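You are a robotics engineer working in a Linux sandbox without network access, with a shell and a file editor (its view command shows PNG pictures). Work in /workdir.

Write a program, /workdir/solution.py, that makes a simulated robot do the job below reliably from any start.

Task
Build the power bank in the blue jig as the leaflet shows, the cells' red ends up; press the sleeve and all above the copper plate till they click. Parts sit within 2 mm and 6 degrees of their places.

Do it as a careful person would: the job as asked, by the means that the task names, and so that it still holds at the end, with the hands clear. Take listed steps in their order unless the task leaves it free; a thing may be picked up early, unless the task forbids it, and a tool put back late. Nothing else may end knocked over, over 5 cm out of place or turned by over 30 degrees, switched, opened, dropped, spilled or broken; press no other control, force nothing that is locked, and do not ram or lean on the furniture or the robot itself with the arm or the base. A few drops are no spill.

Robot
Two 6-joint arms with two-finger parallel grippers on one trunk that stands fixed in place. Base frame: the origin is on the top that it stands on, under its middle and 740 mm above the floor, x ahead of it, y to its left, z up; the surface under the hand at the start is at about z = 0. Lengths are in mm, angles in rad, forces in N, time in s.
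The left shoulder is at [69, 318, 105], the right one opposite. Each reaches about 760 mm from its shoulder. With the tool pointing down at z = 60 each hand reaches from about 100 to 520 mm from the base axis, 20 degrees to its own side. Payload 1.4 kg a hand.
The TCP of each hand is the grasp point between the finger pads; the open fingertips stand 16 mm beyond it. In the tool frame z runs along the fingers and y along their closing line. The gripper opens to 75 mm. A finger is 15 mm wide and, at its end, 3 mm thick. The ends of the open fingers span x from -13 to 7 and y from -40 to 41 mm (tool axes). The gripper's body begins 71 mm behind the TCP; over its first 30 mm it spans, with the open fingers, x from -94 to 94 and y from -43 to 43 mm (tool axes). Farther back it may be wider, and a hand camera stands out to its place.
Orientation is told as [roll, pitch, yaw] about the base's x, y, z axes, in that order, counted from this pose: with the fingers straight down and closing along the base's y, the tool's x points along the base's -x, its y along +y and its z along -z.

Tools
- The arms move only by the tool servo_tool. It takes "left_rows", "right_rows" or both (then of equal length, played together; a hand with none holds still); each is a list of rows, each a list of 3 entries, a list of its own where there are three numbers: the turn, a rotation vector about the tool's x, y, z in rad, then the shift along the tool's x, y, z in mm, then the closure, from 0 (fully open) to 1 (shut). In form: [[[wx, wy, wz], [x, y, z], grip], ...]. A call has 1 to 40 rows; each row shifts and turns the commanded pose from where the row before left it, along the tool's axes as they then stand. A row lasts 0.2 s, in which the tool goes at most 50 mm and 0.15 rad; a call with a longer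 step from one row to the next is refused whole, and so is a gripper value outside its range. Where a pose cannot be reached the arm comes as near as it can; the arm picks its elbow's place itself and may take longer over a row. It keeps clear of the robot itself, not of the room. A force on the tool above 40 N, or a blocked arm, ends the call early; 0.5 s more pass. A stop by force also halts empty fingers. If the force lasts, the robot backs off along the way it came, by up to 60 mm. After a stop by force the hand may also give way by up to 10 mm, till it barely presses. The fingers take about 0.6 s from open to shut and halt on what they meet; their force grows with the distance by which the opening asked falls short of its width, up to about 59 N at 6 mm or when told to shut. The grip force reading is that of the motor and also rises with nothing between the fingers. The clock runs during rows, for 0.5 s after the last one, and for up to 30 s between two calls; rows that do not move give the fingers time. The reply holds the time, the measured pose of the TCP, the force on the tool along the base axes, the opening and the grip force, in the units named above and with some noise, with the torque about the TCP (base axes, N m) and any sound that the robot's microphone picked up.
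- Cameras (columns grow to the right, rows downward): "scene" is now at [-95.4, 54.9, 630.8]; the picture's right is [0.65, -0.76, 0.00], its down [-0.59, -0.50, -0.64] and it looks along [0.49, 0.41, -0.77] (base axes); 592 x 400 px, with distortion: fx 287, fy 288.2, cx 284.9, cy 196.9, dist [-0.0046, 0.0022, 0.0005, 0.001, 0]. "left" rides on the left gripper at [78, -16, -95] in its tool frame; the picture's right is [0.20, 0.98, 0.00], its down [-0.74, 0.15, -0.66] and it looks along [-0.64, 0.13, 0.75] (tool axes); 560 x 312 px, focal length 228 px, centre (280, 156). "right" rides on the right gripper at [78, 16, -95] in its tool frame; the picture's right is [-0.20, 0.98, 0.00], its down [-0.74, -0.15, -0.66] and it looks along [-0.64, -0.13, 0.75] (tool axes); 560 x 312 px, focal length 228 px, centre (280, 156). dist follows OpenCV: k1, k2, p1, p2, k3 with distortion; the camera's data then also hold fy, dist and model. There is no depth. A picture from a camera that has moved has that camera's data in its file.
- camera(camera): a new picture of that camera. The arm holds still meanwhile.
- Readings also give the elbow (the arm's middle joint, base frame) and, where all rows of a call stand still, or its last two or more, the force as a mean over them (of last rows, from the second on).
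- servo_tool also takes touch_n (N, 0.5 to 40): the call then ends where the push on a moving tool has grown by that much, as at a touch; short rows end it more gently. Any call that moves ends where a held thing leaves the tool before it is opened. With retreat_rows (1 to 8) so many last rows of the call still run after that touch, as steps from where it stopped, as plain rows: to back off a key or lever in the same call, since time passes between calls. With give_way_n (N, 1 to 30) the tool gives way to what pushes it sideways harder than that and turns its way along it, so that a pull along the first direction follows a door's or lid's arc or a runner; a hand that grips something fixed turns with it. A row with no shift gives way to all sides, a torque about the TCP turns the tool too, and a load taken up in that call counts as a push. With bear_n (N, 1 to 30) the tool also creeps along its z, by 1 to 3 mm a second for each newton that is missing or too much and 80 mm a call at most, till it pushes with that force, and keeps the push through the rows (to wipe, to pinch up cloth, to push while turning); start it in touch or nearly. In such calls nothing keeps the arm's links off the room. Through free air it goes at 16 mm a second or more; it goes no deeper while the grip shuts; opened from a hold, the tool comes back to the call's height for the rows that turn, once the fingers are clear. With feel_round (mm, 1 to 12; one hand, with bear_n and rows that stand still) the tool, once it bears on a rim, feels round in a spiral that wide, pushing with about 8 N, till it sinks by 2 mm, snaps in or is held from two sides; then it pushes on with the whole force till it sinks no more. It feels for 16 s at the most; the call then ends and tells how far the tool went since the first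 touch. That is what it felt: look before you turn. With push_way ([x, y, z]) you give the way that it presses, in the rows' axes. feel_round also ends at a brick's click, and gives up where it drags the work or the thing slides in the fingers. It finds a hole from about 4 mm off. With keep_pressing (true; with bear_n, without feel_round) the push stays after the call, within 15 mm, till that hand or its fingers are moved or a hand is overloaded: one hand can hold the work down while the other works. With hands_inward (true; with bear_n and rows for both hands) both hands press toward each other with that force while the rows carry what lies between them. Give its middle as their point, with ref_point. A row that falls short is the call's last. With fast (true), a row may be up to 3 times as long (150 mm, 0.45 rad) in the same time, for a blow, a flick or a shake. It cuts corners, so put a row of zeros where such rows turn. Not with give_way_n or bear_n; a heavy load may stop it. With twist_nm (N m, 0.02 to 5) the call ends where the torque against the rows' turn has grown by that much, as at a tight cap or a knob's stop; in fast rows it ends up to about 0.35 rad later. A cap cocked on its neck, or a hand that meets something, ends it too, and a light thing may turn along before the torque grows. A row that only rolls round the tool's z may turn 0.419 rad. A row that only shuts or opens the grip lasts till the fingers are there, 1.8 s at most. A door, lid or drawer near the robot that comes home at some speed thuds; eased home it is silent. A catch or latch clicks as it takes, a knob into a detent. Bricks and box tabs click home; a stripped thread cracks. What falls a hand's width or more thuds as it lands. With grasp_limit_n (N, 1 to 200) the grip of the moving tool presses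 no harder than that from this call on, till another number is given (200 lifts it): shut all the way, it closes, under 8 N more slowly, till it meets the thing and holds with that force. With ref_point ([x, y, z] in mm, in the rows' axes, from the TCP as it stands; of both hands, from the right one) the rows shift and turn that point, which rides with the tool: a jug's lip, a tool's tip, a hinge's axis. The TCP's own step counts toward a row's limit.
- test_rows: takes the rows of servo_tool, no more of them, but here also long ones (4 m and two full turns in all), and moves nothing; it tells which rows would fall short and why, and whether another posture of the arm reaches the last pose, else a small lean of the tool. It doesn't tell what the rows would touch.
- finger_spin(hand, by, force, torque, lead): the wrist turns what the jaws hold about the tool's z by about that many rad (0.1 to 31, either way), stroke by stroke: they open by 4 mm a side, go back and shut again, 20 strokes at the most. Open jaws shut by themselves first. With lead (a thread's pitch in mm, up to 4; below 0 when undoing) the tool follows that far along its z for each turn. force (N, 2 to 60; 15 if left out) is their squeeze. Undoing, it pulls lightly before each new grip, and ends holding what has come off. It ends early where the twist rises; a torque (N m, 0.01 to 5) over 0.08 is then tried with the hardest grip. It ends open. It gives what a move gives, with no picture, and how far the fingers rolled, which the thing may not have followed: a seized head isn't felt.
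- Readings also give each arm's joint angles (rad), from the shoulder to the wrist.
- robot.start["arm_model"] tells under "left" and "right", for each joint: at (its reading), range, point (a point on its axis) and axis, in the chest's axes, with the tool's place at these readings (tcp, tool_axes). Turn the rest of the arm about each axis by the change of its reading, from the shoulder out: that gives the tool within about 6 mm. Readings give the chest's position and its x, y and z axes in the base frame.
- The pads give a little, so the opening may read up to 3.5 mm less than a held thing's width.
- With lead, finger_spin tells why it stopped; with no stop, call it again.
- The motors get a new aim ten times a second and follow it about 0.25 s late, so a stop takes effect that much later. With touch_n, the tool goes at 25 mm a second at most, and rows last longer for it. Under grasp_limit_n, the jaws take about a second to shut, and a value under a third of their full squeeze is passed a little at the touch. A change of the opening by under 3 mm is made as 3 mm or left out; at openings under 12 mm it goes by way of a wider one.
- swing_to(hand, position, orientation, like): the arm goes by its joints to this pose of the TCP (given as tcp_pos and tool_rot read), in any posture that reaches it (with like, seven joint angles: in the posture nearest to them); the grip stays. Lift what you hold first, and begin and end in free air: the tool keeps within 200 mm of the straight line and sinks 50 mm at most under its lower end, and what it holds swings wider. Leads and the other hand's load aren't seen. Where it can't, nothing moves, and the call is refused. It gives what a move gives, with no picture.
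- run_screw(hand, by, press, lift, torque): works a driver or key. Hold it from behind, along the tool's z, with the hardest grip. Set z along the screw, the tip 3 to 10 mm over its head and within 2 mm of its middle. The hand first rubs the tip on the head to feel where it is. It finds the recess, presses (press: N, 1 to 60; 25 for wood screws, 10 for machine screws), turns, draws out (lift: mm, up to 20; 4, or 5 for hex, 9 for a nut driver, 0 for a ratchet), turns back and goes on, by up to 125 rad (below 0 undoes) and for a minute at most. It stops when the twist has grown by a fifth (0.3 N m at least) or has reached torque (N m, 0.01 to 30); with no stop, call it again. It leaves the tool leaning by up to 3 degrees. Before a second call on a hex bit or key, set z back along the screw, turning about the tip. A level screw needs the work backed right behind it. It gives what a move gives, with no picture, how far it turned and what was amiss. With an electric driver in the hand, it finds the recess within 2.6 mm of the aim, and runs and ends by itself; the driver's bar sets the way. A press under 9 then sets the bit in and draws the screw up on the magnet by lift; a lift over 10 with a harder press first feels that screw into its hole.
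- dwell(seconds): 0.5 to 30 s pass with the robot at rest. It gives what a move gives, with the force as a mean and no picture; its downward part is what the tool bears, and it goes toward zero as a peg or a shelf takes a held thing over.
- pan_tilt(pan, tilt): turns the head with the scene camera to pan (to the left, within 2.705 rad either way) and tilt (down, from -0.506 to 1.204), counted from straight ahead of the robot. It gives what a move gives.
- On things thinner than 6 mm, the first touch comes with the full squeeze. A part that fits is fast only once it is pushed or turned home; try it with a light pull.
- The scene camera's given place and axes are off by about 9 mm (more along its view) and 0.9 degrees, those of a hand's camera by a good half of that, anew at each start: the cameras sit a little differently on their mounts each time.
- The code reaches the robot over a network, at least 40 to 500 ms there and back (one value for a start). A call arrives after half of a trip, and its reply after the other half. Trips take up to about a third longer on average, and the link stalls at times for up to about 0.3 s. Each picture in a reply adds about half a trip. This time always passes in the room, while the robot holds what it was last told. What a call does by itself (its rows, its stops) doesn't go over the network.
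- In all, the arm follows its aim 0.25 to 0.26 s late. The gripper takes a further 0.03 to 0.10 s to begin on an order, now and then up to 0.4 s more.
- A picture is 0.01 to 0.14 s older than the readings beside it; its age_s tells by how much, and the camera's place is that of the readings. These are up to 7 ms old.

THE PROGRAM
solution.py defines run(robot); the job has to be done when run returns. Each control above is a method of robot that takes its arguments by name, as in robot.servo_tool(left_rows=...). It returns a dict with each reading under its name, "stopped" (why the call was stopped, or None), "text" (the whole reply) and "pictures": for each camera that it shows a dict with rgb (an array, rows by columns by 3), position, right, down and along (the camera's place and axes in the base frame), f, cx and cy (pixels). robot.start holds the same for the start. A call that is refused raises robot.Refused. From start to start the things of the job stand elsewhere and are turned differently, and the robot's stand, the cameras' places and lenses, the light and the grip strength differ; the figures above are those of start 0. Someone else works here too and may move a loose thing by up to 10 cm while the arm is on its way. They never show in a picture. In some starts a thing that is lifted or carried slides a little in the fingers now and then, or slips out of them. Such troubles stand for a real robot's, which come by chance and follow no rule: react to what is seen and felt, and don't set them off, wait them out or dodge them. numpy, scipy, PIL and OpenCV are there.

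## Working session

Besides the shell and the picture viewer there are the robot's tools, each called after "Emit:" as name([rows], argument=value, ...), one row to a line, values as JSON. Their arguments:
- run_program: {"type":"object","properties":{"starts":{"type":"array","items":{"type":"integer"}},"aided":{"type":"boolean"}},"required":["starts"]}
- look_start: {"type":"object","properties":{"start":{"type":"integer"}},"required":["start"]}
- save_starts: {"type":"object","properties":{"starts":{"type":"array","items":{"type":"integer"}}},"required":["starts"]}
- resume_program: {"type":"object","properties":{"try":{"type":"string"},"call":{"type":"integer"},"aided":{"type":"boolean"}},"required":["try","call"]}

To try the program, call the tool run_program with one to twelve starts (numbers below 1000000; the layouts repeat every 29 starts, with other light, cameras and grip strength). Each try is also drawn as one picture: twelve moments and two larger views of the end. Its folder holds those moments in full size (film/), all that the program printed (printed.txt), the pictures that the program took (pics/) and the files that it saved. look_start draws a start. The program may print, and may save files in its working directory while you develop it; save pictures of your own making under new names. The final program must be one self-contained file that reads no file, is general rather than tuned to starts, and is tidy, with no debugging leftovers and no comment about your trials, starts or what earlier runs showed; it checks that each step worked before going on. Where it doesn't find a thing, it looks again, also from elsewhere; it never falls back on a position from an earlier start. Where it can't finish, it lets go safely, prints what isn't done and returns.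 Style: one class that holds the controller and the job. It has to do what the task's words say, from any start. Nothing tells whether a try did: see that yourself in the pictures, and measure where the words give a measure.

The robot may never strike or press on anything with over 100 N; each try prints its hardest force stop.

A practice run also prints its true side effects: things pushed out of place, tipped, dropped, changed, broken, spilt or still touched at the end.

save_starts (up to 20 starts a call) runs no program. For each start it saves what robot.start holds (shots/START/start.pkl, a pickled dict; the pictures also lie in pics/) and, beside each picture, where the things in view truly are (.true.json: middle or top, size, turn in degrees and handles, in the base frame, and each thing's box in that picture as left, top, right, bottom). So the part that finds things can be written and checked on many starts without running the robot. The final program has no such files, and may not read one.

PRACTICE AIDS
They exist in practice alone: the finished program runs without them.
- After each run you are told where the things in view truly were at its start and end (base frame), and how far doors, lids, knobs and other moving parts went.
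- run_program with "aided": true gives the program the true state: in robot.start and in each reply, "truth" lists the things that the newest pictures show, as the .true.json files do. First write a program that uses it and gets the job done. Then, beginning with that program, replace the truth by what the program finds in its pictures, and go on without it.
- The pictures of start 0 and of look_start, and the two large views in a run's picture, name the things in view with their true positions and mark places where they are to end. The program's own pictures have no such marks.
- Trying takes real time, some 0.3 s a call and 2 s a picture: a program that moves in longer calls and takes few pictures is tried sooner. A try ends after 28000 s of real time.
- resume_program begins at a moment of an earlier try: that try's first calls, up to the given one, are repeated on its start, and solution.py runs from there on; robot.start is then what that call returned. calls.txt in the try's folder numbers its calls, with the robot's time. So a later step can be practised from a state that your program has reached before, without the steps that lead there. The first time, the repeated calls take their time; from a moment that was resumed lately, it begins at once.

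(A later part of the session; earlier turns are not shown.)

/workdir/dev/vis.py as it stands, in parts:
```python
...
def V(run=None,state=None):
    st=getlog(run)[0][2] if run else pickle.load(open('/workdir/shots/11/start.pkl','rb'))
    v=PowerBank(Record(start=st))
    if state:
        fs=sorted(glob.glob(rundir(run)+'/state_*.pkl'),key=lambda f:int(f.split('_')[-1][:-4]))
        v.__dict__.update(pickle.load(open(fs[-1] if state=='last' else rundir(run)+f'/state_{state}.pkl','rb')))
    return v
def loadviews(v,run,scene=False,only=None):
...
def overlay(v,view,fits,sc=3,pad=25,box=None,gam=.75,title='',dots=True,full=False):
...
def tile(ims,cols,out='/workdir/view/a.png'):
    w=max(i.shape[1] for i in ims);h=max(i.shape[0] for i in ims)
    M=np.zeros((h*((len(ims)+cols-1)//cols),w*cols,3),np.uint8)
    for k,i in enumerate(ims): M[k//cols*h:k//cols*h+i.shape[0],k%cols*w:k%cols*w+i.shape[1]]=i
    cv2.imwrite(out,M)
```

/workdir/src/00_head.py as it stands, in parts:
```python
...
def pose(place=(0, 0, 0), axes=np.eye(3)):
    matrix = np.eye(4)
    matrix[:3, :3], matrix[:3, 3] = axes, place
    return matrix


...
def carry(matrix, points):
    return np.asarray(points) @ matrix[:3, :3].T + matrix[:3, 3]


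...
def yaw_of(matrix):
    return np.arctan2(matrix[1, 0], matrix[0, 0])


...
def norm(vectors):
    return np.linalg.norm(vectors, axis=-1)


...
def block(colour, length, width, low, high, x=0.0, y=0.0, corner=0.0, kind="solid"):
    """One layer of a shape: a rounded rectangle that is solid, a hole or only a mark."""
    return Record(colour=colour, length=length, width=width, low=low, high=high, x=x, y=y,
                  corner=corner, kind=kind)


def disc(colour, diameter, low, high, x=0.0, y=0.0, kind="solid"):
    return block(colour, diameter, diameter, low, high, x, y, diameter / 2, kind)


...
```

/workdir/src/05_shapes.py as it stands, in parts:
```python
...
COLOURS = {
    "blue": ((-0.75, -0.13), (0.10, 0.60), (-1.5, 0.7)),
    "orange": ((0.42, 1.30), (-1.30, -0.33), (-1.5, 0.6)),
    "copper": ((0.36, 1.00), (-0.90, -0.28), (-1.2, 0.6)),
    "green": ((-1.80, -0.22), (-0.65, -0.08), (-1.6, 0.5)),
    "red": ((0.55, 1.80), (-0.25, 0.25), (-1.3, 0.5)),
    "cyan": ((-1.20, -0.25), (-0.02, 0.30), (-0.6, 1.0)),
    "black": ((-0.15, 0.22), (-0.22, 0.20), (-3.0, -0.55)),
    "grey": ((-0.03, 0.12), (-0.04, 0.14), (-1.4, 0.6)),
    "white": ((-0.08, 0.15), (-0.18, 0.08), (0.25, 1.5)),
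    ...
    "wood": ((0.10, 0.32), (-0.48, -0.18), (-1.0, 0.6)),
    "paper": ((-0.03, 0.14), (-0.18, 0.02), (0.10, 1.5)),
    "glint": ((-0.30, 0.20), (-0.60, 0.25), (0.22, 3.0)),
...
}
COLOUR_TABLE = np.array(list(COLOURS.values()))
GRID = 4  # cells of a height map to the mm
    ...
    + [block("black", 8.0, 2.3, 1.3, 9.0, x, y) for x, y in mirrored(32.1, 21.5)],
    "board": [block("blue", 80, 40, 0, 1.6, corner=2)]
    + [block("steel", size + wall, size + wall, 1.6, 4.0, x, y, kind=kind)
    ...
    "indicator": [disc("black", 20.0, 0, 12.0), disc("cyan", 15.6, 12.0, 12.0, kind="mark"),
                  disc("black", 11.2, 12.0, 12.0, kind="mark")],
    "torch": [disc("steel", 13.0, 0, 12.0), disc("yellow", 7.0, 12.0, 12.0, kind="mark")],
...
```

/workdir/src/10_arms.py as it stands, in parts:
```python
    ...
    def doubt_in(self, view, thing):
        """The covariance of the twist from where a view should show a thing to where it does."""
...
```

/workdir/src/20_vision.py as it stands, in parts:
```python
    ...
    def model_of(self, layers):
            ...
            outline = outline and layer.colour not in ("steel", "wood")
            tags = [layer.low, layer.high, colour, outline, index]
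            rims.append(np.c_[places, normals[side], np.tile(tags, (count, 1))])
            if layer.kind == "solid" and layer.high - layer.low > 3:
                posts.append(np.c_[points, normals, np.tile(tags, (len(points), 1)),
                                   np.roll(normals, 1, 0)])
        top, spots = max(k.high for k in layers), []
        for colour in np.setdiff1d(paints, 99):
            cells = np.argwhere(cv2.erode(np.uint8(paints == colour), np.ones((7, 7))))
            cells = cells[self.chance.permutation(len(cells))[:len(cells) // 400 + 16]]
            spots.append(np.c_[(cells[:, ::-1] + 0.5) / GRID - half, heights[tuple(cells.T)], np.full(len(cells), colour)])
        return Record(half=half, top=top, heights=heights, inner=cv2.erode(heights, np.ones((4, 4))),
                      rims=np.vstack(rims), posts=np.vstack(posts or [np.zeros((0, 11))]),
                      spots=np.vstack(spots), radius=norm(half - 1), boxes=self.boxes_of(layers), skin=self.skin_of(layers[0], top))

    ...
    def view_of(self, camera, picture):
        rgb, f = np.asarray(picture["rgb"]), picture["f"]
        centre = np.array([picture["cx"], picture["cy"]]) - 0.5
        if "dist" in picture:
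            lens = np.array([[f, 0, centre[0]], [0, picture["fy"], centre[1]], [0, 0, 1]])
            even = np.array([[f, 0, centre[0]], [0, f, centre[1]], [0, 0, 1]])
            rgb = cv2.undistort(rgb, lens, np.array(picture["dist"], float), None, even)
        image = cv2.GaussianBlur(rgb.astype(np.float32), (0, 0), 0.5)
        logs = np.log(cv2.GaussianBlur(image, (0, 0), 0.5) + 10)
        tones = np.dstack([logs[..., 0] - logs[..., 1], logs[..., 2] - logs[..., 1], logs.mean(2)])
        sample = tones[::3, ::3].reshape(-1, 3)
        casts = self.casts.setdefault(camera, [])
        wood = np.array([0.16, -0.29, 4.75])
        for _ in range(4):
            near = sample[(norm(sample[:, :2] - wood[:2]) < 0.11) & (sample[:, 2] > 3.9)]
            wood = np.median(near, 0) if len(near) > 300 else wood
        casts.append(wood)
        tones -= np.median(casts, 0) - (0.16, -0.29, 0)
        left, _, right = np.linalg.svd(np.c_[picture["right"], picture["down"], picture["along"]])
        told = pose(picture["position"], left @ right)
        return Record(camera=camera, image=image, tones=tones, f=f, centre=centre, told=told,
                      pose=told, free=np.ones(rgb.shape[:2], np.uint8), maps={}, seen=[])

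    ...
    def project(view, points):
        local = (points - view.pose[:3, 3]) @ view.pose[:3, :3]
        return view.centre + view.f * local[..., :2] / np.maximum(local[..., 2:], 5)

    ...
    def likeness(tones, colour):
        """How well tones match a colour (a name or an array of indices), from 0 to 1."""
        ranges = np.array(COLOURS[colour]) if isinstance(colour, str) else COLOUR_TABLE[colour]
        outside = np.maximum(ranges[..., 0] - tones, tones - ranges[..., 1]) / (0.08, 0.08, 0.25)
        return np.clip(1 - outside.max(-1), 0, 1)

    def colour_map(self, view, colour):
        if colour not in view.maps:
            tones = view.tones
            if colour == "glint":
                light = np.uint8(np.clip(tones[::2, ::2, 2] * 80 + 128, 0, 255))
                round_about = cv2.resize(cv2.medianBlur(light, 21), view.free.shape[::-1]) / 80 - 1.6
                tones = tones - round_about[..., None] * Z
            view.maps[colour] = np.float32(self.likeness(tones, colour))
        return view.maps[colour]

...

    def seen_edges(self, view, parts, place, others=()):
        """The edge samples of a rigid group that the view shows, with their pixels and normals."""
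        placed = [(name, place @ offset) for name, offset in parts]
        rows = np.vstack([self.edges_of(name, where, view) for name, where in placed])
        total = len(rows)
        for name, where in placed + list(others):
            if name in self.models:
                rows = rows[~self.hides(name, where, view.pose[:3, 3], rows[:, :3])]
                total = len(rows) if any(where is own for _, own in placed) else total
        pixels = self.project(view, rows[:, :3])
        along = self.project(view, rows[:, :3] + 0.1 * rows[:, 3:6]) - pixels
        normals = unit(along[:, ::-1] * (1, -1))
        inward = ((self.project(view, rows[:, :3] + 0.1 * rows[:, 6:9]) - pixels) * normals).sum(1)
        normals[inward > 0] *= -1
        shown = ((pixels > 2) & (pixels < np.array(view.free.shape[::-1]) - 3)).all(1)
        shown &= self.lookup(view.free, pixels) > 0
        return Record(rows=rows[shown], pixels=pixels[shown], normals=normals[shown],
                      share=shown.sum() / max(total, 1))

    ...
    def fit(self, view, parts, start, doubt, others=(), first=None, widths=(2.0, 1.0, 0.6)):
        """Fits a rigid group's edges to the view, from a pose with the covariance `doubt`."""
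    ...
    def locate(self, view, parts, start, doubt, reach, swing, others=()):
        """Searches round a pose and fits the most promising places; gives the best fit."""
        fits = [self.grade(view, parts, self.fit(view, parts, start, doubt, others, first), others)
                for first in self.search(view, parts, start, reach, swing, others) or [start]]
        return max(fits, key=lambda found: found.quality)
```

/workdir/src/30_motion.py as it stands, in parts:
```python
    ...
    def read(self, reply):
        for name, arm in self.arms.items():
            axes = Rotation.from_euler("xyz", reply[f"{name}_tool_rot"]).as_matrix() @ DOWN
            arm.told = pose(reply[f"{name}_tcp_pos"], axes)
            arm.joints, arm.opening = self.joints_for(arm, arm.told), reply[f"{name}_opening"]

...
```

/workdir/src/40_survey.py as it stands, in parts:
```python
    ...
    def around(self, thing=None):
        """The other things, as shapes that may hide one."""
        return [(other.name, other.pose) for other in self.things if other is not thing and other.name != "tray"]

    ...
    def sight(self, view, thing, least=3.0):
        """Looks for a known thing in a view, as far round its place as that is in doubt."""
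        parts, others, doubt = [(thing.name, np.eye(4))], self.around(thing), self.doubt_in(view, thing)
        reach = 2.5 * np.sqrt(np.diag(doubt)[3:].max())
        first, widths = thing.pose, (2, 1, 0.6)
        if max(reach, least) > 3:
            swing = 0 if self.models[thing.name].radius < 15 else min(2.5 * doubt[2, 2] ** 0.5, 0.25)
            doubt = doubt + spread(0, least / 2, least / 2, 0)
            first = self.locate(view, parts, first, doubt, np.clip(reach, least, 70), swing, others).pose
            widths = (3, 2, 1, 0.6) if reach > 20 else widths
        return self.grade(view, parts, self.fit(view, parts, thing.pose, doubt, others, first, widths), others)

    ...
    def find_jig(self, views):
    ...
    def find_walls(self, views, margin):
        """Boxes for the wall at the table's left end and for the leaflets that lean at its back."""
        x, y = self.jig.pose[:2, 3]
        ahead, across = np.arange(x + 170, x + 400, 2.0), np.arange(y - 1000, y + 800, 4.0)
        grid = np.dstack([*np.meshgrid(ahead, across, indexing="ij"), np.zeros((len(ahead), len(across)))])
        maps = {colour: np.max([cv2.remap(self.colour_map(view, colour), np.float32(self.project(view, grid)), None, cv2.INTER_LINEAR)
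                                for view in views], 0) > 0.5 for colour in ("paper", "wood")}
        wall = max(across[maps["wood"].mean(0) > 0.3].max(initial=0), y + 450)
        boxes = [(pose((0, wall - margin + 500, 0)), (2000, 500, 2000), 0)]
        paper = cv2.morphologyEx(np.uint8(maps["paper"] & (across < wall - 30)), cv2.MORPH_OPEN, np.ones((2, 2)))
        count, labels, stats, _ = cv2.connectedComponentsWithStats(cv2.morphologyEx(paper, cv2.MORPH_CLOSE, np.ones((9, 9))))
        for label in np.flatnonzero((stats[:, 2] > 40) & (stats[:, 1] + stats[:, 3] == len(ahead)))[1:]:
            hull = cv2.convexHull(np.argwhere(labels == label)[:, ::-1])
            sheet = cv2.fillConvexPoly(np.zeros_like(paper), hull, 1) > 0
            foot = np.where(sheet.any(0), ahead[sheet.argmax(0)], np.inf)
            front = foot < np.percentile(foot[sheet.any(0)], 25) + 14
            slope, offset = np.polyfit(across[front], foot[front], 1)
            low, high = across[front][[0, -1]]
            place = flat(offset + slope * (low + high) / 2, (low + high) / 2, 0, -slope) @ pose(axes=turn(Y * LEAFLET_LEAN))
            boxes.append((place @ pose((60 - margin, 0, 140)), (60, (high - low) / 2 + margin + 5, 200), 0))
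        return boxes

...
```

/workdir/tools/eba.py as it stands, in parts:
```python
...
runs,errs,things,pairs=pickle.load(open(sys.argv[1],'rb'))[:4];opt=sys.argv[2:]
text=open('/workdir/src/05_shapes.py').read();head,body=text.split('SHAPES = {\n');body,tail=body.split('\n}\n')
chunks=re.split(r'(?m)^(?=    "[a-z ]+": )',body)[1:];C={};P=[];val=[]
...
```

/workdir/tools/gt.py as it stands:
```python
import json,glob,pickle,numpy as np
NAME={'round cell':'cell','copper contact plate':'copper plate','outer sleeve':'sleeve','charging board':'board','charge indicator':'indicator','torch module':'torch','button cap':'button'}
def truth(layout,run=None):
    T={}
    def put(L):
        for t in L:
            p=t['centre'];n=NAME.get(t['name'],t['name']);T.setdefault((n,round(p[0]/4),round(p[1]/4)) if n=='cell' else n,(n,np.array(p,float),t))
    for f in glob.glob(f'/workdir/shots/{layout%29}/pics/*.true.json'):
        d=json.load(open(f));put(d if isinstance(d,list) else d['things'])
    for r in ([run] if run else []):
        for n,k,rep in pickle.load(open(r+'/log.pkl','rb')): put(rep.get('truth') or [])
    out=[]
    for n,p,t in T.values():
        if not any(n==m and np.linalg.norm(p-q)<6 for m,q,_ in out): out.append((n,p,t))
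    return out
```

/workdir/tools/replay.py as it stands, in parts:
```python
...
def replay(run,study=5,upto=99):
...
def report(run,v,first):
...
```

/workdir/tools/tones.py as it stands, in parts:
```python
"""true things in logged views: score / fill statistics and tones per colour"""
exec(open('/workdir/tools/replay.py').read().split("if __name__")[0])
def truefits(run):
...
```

```bash
cd /workdir && cat tools/tones.py && python - <<'E'
import re
s=open('src/05_shapes.py').read()
s=s.replace('''    "blue": ((-0.75, -0.13), (0.10, 0.60), (-1.5, 0.7)),
''','''    "blue": ((-0.75, -0.13), (0.10, 0.60), (-1.5, 0.7)),
    "print": ((-0.60, -0.06), (0.04, 0.45), (-1.5, 0.7)),
''')
s=s.replace('"copper": ((0.36, 1.00), (-0.90, -0.28), (-1.2, 0.6)),','"copper": ((0.31, 1.00), (-0.90, -0.28), (-1.2, 0.6)),')
s=s.replace('"red": ((0.55, 1.80),','"red": ((0.45, 1.80),')
s=s.replace('"cyan": ((-1.20, -0.25), (-0.02, 0.30), (-0.6, 1.0)),','"cyan": ((-1.20, -0.20), (-0.02, 0.30), (-0.6, 1.0)),\n    "glass": ((-1.10, 0.15), (-0.15, 0.40), (-3.0, 0.1)),')
s=s.replace('"grey": ((-0.03, 0.12), (-0.04, 0.14), (-1.4, 0.6)),','"grey": ((-0.05, 0.07), (-0.07, 0.08), (-1.4, 0.6)),')
s=s.replace('block("blue", 80, 40, 0, 1.6, corner=2)','block("print", 80, 40, 0, 1.6, corner=2)')
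s=s.replace('disc("black", 11.2, 12.0, 12.0, kind="mark")','disc("glass", 11.2, 12.0, 12.0, kind="mark")')
open('src/05_shapes.py','w').write(s)
s=open('src/20_vision.py').read()
s=s.replace("np.ones((7, 7))))\n            cells = cells","np.ones((11, 11))))\n            cells = cells")
open('src/20_vision.py','w').write(s)
s=open('src/40_survey.py').read()
s=s.replace("== len(ahead)))[1:]:","== len(ahead)) & (np.arange(count) > 0)):")
open('src/40_survey.py','w').write(s)
E
python - <<'E'
import cProfile,pstats,sys
sys.argv=['x']
exec(open('/workdir/tools/replay.py').read())
pr=cProfile.Profile();pr.enable()
v,W,first=replay('011_start35');pr.disable();report('011_start35',v,first)
pstats.Stats(pr).sort_stats('cumtime').print_stats(32)
E
```

```text
"""true things in logged views: score / fill statistics and tones per colour"""
exec(open('/workdir/tools/replay.py').read().split("if __name__")[0])
def truefits(run):
    f=f'/tmp/tf_{run}.pkl'
    if not os.path.exists(f):
        v,W,_=replay(run,7 if run.startswith('010') else 5);T=truth(int(rundir(run).split('start')[-1]),rundir(run))
        A=[(p[:2],v.middle(x)[:2]) for n,p,t in T for x in v.things if x.name==n and x.proof>.4 and norm(v.middle(x)-p)<30]
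        M=cv2.estimateAffinePartial2D(np.float32([a for a,b in A]),np.float32([b for a,b in A]),ransacReprojThreshold=4)[0];th=np.arctan2(M[1,0],M[0,0]);out=[('jig',v.jig.pose)]
        for n,p,t in T:
            q=M@np.r_[p[:2],1];y=np.radians(t['yaw'])+th
            if t['tilt']==0: out.append((n,flat(*q,round(p[2]-t['size'][2]/2-.1),y)))
            elif t['tilt']==90: out.append((n,v.lying(n,(*q,0),y)))
        out+=[(x.name,x.pose) for x in v.things if x.proof>.6 and x.name in('top cap','port cover') and x.name not in [n for n,_ in out]]
        pickle.dump(({h:a.errors for h,a in v.arms.items()},out),open(f,'wb'))
    E,out=pickle.load(open(f,'rb'));v=V(run)
    for h in E: v.arms[h].errors=E[h]
    W=loadviews(v,run)
    for w in W:
        v.mask_fingers(w)
        for k,(n,p) in enumerate(out):
            oth=[o for j,o in enumerate(out) if j!=k];c=carry(p,Z*v.models[n].top/2)
            if v.shows(w,c,320):
                f=v.locate(w,[(n,I4)],p,spread(.5,2,3,1),5,0,oth)
                if f.share>.7: yield v,w,n,f,oth
if __name__=='__main__':
    R={};TN={};keep={}
    for run in sys.argv[1:]:
        for v,w,n,f,oth in truefits(run):
            R.setdefault(n,[]).append((f.score,f.fill,f.quality));m=v.models[n]
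            keep.setdefault(n,[]).append((f.quality,overlay(v,w,[f],box=(260,200),pad=6,title='%s %.2f %.2f'%(w.name,f.score,f.fill))))
            P=carry(f.pose,m.spots[:,:3]);px=v.project(w,P);ok=(v.lookup(w.free,px)>0)&((px>0)&(px<(559,311))).all(1)
            for o,wh in [(n,f.pose)]+oth: ok&=~v.hides(o,wh,w.pose[:3,3],P)
            if f.pose[2,2]>.7:
                for c in np.unique(m.spots[:,3]): TN.setdefault((n,list(COLOURS)[int(c)]),[]).append(v.lookup(w.tones,px[ok&(m.spots[:,3]==c)]))
    for n,r in R.items(): print(n,len(r),'score/fill/quality p10',np.percentile(r,10,0),'p50',np.percentile(r,50,0))
    for k,t in TN.items(): t=np.vstack(t);len(t) and print(k,np.percentile(t,[3,50,97],0).T.ravel(),COLOURS[k[1]])
    tile([im for n in ('cell','sleeve','cell frame','board','indicator','torch','button','copper plate') for q,im in (sorted(keep.get(n,[]),key=lambda e:e[0])+[(0,np.zeros((9,9,3),np.uint8))]*3)[:3]],6)
011_start35 complete at None missing ['cell', 'sleeve', 'button'] err mean [-4.43  5.72 -0.61] sd [3.56 2.21 0.49] max [5.76 3.18 1.36] cpu 36
     MISS cell [429. 444.  33.] tilt 0
     cell proof 0.40 tilt 0/0 yaw 3/107.0
     cell proof 0.24 tilt 0/0 yaw -9/-72.0
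     cell proof 0.24 tilt 0/0 yaw 23/-159.0
     cell proof 0.32 tilt 0/0 yaw 1/-54.0
     MISS sleeve [415. 335.  33.] tilt 0
     indicator proof 0.41 tilt 0/0 yaw 17/19.0
     MISS button [444.  58.   5.] tilt 90
     extra port cover [343. -75.  20.] 1.00 up 1.0
     extra button [413. 476.   2.] 0.09 up 0.0
         19238619 function calls (19210064 primitive calls) in 32.692 seconds

   Ordered by: cumulative time
   List reduced from 462 to 32 due to restriction <32>

   ncalls  tottime  percall  cumtime  percall filename:lineno(function)
        1    0.001    0.001   32.692   32.692 <string>:3(replay)
       23    0.001    0.000   30.336    1.319 <string>:1055(scan)
      424    0.009    0.000   25.486    0.060 <string>:704(locate)
      151    0.011    0.000   24.114    0.160 <string>:1014(discover)
33653/5126    0.010    0.000   22.622    0.004 {built-in method builtins.max}
      492    0.002    0.000   22.619    0.046 <string>:1028(<genexpr>)
       10    0.000    0.000   18.468    1.847 <string>:1146(rescan)
      434    1.165    0.003   17.703    0.041 <string>:646(search)
     5840    0.767    0.000   13.043    0.002 <string>:578(seen_edges)
    61057    2.589    0.000    9.032    0.000 <string>:426(hides)
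      968    0.515    0.001    8.891    0.009 <string>:623(fit)
   681863    5.561    0.000    5.561    0.000 {method 'reduce' of 'numpy.ufunc' objects}
       46    0.002    0.000    5.552    0.121 <string>:946(review)
      107    0.002    0.000    3.970    0.037 <string>:934(sight)
     5840    0.120    0.000    3.226    0.001 <string>:461(edges_of)
     5790    0.700    0.000    3.050    0.001 <string>:468(own_edges)
       74    0.017    0.000    3.043    0.041 <string>:340(calibrate)
     1612    0.162    0.000    2.925    0.002 <string>:313(equations)
   195961    0.140    0.000    2.891    0.000 <string>:74(norm)
    10989    1.562    0.000    2.517    0.000 <string>:666(<genexpr>)
   136373    0.050    0.000    2.428    0.000 {method 'max' of 'numpy.ndarray' objects}
     4018    0.798    0.000    2.382    0.001 <string>:546(likeness)
    21128    1.340    0.000    2.265    0.000 <string>:540(lookup)
     2852    0.398    0.000    1.825    0.001 <string>:597(edge_offers)
     3848    0.013    0.000    1.780    0.000 <string>:553(colour_map)
       10    0.000    0.000    1.669    0.167 <string>:1139(learn)
    22284    0.082    0.000    1.662    0.000 <string>:61(gap)
    22310    1.635    0.000    1.635    0.000 <string>:530(project)
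     3438    0.040    0.000    1.567    0.000 <string>:282(levers)
```

```bash
cd /workdir && python tools/replay.py 011_start35 v > /tmp/r35.txt; grep -n -E "PIC|^RE|sleeve|button|NEW cell" /tmp/r35.txt | cut -c1-150 | head -130; python - <<'E'
exec(open('/workdir/dev/vis.py').read())
v=V('011_start35');W=loadviews(v,'011_start35')
tile([overlay(v,w,[],sc=.72,full=True,title=w.name+w.camera) for w in W[:24]],4)
E
```

```text
1:PIC 011/3 right
2:PIC 011/4 right
3:PIC 011/5 right
4:PIC 011/6 right
5:PIC 011/7 right
6:PIC 011/8 left
7:PIC 011/9 left
8:PIC 011/10 left
9:PIC 011/11 left
10:PIC 011/12 left
11:RE 011/8 left
13:  guess sleeve grey 0.79 0.17 0.67 0.09 0.87 [251.18 117.2    0.61] 1.0
16:  NEW cell 2 0.28
18:  NEW cell 3 0.3
33:RE 011/9 left
37:  guess sleeve grey 1.5 0.18 0.92 0.16 0.99 [369.41 327.94   0.15] 1.0
38:  guess sleeve grey 0.76 0.14 0.44 0.04 0.6 [251.64 142.07   0.24] 1.0
59:RE 011/10 left
65:  guess sleeve grey 1.45 0.09 0.69 0.05 0.77 [310.72 190.58   0.03] 1.0
69:  NEW cell 7 0.22
78:RE 011/11 left
85:  guess sleeve grey 1.39 0.18 0.85 0.14 0.95 [331.71 296.53  -0.49] 1.0
86:  guess sleeve grey 0.63 0.09 0.43 0.03 0.5 [259.66 129.49  -0.51] 1.0
100:RE 011/12 left
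106:  guess sleeve grey 1.25 0.09 0.81 0.07 0.8 [332.07 224.51  -0.36] 1.0
118:RE 011/3 right
123:  guess sleeve grey 0.94 0.17 0.88 0.14 0.77 [244.57 111.05   0.13] 1.0
124:  guess sleeve grey 0.54 0.17 0.16 0.01 0.88 [225.05 238.7   -0.23] 1.0
127:RE 011/4 right
134:  guess sleeve grey 1.49 0.18 0.84 0.14 0.56 [339.02 201.6   -0.2 ] 1.0
139:RE 011/5 right
145:  guess sleeve grey 0.55 0.17 0.44 0.05 1.0 [218.37 109.62  -0.58] 1.0
151:RE 011/6 right
159:  guess sleeve grey 1.18 0.18 0.92 0.16 0.83 [382.33 304.91   0.45] 1.0
160:  guess sleeve grey 0.73 0.2 0.3 0.03 0.58 [294.32  71.65  -0.89] 1.0
164:RE 011/7 right
170:  guess sleeve grey 0.65 0.15 0.72 0.09 0.89 [236.62 115.13   0.13] 1.0
171:  guess sleeve grey 0.69 0.2 0.6 0.09 0.6 [330.18 260.44  -0.01] 1.0
178:PIC 011/13 left
185:  guess sleeve grey 1.53 0.11 0.22 0.01 0.78 [307.65 223.53  -0.07] 1.0
191:PIC 011/14 left
200:  guess sleeve grey 1.02 0.16 0.71 0.09 0.94 [244.44  97.09   0.3 ] 1.0
206:PIC 011/15 left
207:  guess sleeve grey 0.56 0.07 0.34 0.01 0.45 [347.14 468.54  -0.08] 1.0
209:  NEW cell frame 16 0.45
212:  NEW cell 17 0.29
214:  guess button red 0.93 0.53 0.81 0.39 0.78 [421.   476.41   1.27] -0.13
215:  NEW button 18 0.09
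216:PIC 011/16 left
218:  guess sleeve grey 0.93 0.08 0.37 0.02 0.73 [428.43 244.34   0.21] 1.0
219:PIC 011/17 left
223:  sight button 18 0.0 0.8 0.0 0.0 [0. 0. 0. 0.]
224:  guess sleeve grey 1.41 0.13 0.84 0.1 0.88 [393.15 390.26   0.01] 1.0
226:  NEW cell 19 0.33
228:  NEW cell 20 0.32
229:PIC 011/18 left
233:  NEW cell 21 0.24
234:PIC 011/19 left
241:PIC 011/20 left
248:PIC 011/21 left
252:  sight button 18 0.0 0.8 0.0 0.0 [0. 0. 0. 0.]
255:  guess sleeve grey 1.52 0.13 0.85 0.11 0.85 [338.81 328.64   0.14] 1.0
258:PIC 011/22 left
266:  guess sleeve grey 1.4 0.1 0.87 0.08 0.99 [398.57 284.14   0.12] 1.0
267:  guess sleeve grey 0.94 0.17 0.48 0.06 0.62 [545.95 310.35  -0.17] 1.0
269:PIC 011/23 left
271:PIC 011/24 left
276:  guess sleeve grey 0.7 0.14 0.61 0.07 0.59 [268.14 103.87  -0.06] 1.0
277:PIC 011/25 left
282:011_start35 complete at None missing ['cell', 'sleeve', 'button'] err mean [-4.43  5.72 -0.61] sd [3.56 2.21 0.49] max [5.76 3.18 1.36] cpu 31
288:     MISS sleeve [415. 335.  33.] tilt 0
290:     MISS button [444.  58.   5.] tilt 90
292:     extra button [413. 476.   2.] 0.09 up 0.0
```

View /workdir/view/a.png

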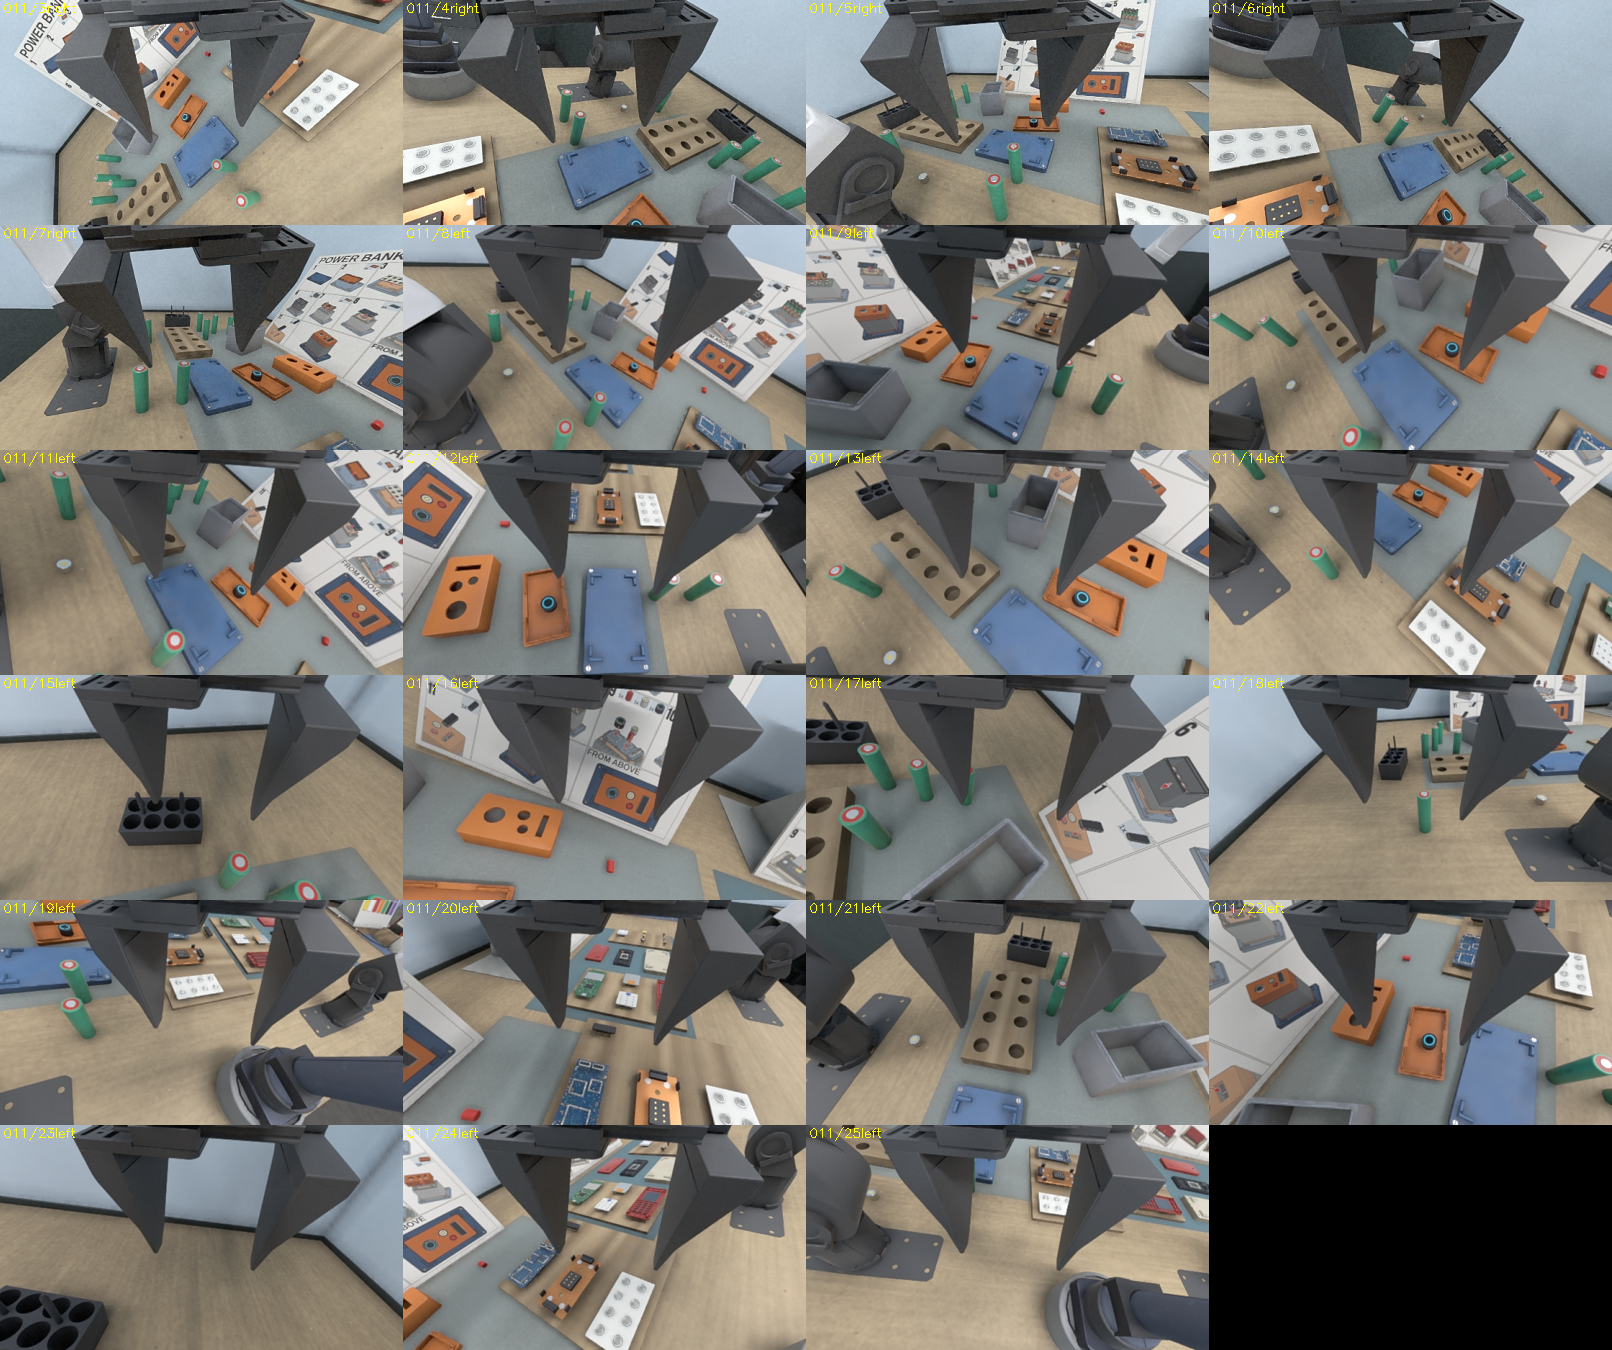

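```bash
cd /workdir && python - <<'E'
exec(open('/workdir/dev/vis.py').read())
ims=[]
for run,ks in (('011_start35',[3,7,9,13,17,21]),('011_start47',[4,6,9,11,14,17]),('011_start48',[4,6,9,11,14,17]),('011_start54',[4,6,9,11,14,17])):
    v=V(run);W=loadviews(v,run)
    for w in W:
        if w.k in ks:
            m=cv2.GaussianBlur(w.tones[...,0]+w.tones[...,1],(0,0),1.2)
            im=cv2.applyColorMap(np.uint8(np.clip((m+.2)/.4*255,0,255)),cv2.COLORMAP_TURBO)[::-1,::-1]
            im=cv2.resize(im,None,fx=.6,fy=.6,interpolation=cv2.INTER_AREA);cv2.putText(im,run[-2:]+w.camera,(3,12),0,.42,(255,255,255));ims.append(im)
bar=cv2.applyColorMap(np.uint8(np.tile(np.linspace(0,255,336),(40,1))),cv2.COLORMAP_TURBO)
tile(ims+[bar],5)
E
```

```text
(no output)
```

View /workdir/view/a.png

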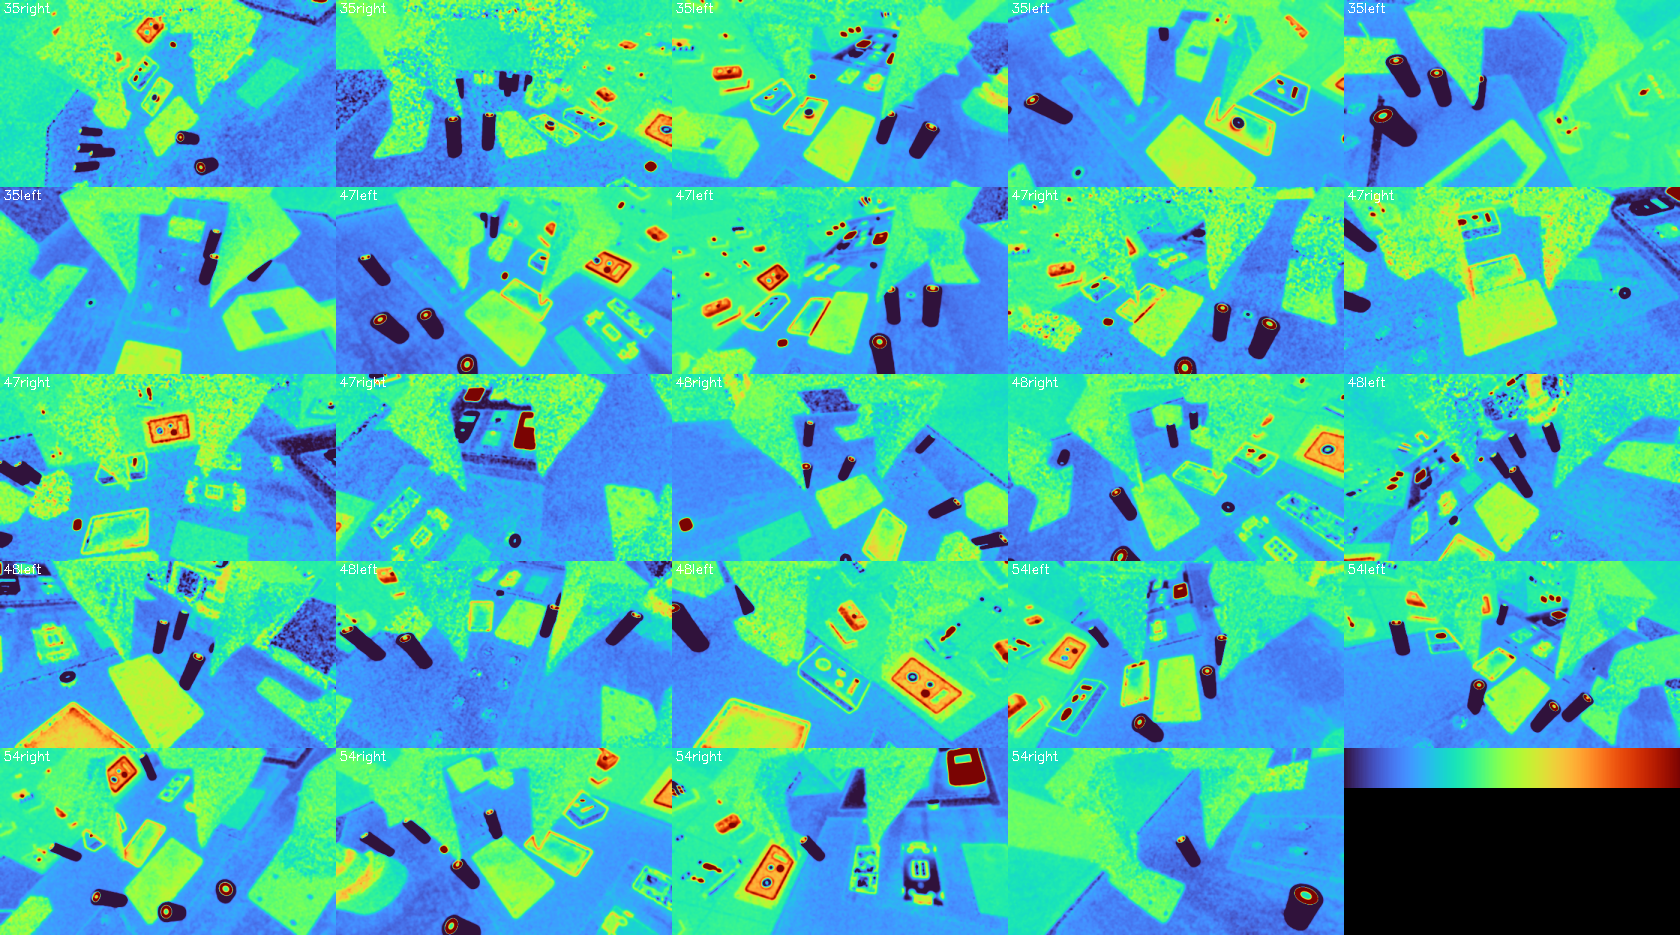

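```bash
cd /workdir && python - <<'E'
s=open('src/05_shapes.py').read()
s=s.replace('''COLOUR_TABLE = np.array(list(COLOURS.values()))''','''# The least tint, the sum of the first two, of colours that differ from the mat by little else.
TINTS = {"grey": -0.035, "white": -0.075, "glint": -0.085}
COLOUR_TABLE = np.array([ranges + ((TINTS.get(name, -9), 9),) for name, ranges in COLOURS.items()], np.float32)''')
open('src/05_shapes.py','w').write(s)
s=open('src/00_head.py').read()
s=s.replace("    return np.linalg.norm(vectors, axis=-1)","    return np.sqrt(np.einsum(\"...i,...i\", vectors, vectors, dtype=float))")
open('src/00_head.py','w').write(s)
s=open('src/20_vision.py').read()
s=s.replace('''        tones -= np.median(casts, 0) - (0.16, -0.29, 0)
''','''        tones -= np.median(casts, 0) - (0.16, -0.29, 0)
        tones = np.dstack([tones, cv2.GaussianBlur(tones[..., 0] + tones[..., 1], (0, 0), 1.0)])
''')
s=s.replace('''        ranges = np.array(COLOURS[colour]) if isinstance(colour, str) else COLOUR_TABLE[colour]
        outside = np.maximum(ranges[..., 0] - tones, tones - ranges[..., 1]) / (0.08, 0.08, 0.25)
        return np.clip(1 - outside.max(-1), 0, 1)''','''        ranges = COLOUR_TABLE[list(COLOURS).index(colour) if isinstance(colour, str) else colour]
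        like = 1
        for index, soft in enumerate((0.08, 0.08, 0.25, 0.05)):
            tone, low, high = tones[..., index], ranges[..., index, 0], ranges[..., index, 1]
            like = np.minimum(like, 1 - np.maximum(low - tone, tone - high) / soft)
        return np.maximum(like, 0)''')
s=s.replace("tones = tones - round_about[..., None] * Z","tones = tones - round_about[..., None] * (0, 0, 1, 0)")
s=s.replace('''    def seen_edges(self, view, parts, place, others=()):''','''    def before(self, view, parts, place, others, reach):
        """Those of the other shapes that may hide some of a group from a view."""
        def ball(name, where):
            model = self.models[name]
            return carry(where, Z * model.top / 2) - view.pose[:3, 3], np.hypot(model.radius, model.top / 2)

        def hiding(ray, radius, target, size):
            along = np.clip(ray @ target / (target @ target), 0, 1)
            return norm(ray - along * target) < radius + along * (size + reach)

        targets = [ball(name, place @ offset) for name, offset in parts]
        return [other for other in others if any(hiding(*ball(*other), *target) for target in targets)]

    def seen_edges(self, view, parts, place, others=()):''')
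s=s.replace('''        """Searches round a pose and fits the most promising places; gives the best fit."""
''','''        """Searches round a pose and fits the most promising places; gives the best fit."""
        others = self.before(view, parts, start, others, reach)
''')
open('src/20_vision.py','w').write(s)
s=open('src/40_survey.py').read()
s=s.replace('''        parts, others, doubt = [(thing.name, np.eye(4))], self.around(thing), self.doubt_in(view, thing)
        reach = 2.5 * np.sqrt(np.diag(doubt)[3:].max())
''','''        parts, doubt = [(thing.name, np.eye(4))], self.doubt_in(view, thing)
        reach = 2.5 * np.sqrt(np.diag(doubt)[3:].max())
        others = self.before(view, parts, thing.pose, self.around(thing), reach)
''')
open('src/40_survey.py','w').write(s)
E
python - <<'E'
exec(open('/workdir/dev/vis.py').read())
ims=[]
for run in ('010_start40','011_start35','011_start47','011_start48','011_start54'):
    v=V(run);S=[w for w in loadviews(v,run,True,only=[1,2]) if w.camera=='scene']
    v.jig=v.find_jig(S);B=v.find_walls(S,0);print(run,v.jig.pose[:2,3],[(p[:3,3].round(),np.round(h[1])) for p,h,c in B])
    for w in S:
        im=overlay(v,w,[],sc=1,full=True)
        im[(v.colour_map(w,'paper')>.5)[:im.shape[0],:im.shape[1]],0]=0
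        for p,h,c in B[1:]:
            q=carry(p,np.array([(-1,-1,-.7),(-1,1,-.7),(-1,1,.7),(-1,-1,.7)])*h);cv2.polylines(im,[np.int32(v.project(w,q))],True,(0,0,255),1)
        ims.append(cv2.resize(im,None,fx=.7,fy=.7,interpolation=cv2.INTER_AREA))
tile(ims,4)
E
```

```text
010_start40 [214.48   1.28] [(array([   0., 1085.,    0.]), np.int64(500)), (array([ 508., -790.,   92.]), np.float64(121.0)), (array([512., -88.,  92.]), np.float64(113.0))]
011_start35 [253.12 206.82] [(array([   0., 1275.,    0.]), np.int64(500)), (array([546.,  44.,  92.]), np.float64(125.0)), (array([ 620., -386.,   92.]), np.float64(219.0))]
011_start47 [251.47 -91.59] [(array([  0., 992.,   0.]), np.int64(500)), (array([ 552., -921.,   92.]), np.float64(63.0)), (array([ 545., -330.,   92.]), np.float64(245.0))]
011_start48 [254.89 117.33] [(array([   0., 1217.,    0.]), np.int64(500)), (array([ 642., -469.,   92.]), np.float64(201.0)), (array([658., 128.,  92.]), np.float64(229.0))]
011_start54 [ 210.27 -141.77] [(array([  0., 942.,   0.]), np.int64(500)), (array([ 503., -282.,   92.]), np.float64(149.0)), (array([ 589., -759.,   92.]), np.float64(227.0))]
```

View /workdir/view/a.png

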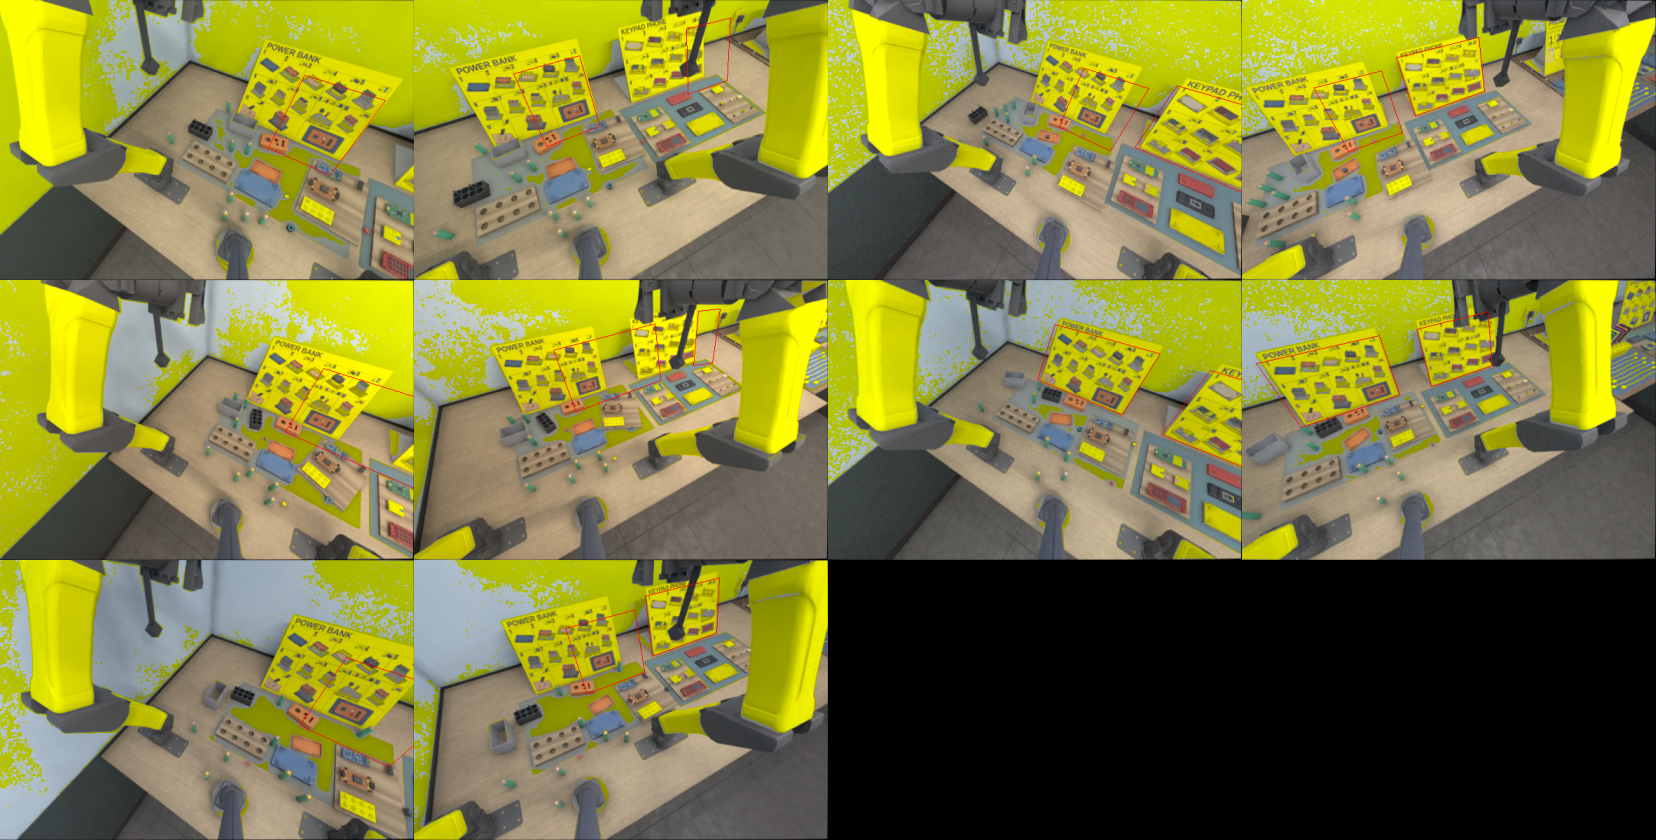

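```bash
cd /workdir && sed -i 's/TINTS = {"grey": -0.035,/TINTS = {"grey": -0.035, "paper": -0.05,/; s/"paper": ((-0.03, 0.14), (-0.18, 0.02), (0.10, 1.5))/"paper": ((0.0, 0.14), (-0.18, 0.0), (0.15, 1.5))/' src/05_shapes.py && cat > tools/walls.py <<'E'
exec(open('/workdir/dev/vis.py').read())
ims=[]
for run in sys.argv[1:]:
    v=V(run);S=[w for w in loadviews(v,run,True,only=[1,2]) if w.camera=='scene']
    v.jig=v.find_jig(S);B=v.find_walls(S,0);print(run,v.jig.pose[:2,3],[(p[:3,3].round(),int(h[1]),round(np.degrees(yaw_of(p)))) for p,h,c in B])
    for w in S:
        im=overlay(v,w,[],sc=1,full=True)
        im[(v.colour_map(w,'paper')>.5)[:im.shape[0],:im.shape[1]],0]=0
        for p,h,c in B[1:]:
            q=carry(p,np.array([(-1,-1,-.7),(-1,1,-.7),(-1,1,.7),(-1,-1,.7)])*h);cv2.polylines(im,[np.int32(v.project(w,q))],True,(0,0,255),1)
        ims.append(cv2.resize(im,None,fx=.65,fy=.65,interpolation=cv2.INTER_AREA))
tile(ims,4)
E
python tools/walls.py 010_start40 011_start35 011_start47 011_start48 011_start54
```

```text
010_start40 [214.48   1.28] [(array([   0., 1085.,    0.]), 500, 0), (array([ 585., -609.,   92.]), 221, 1), (array([589., -21.,  92.]), 209, -1)]
011_start35 [253.12 206.82] [(array([   0., 1275.,    0.]), 500, 0), (array([622., 177.,  92.]), 211, -2), (array([ 623., -385.,   92.]), 219, 1)]
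011_start47 [251.47 -91.59] [(array([  0., 992.,   0.]), 500, 0), (array([ 611., -827.,   92.]), 47, 7), (array([ 612., -589.,   92.]), 121, -1), (array([623., -86.,  92.]), 205, -1)]
011_start48 [254.89 117.33] [(array([   0., 1217.,    0.]), 500, 0), (array([ 645., -462.,   92.]), 195, 1), (array([659., 123.,  92.]), 223, 0)]
011_start54 [ 210.27 -141.77] [(array([  0., 942.,   0.]), 500, 0), (array([ 594., -757.,   92.]), 221, 1), (array([ 603., -124.,   92.]), 205, 1)]
```

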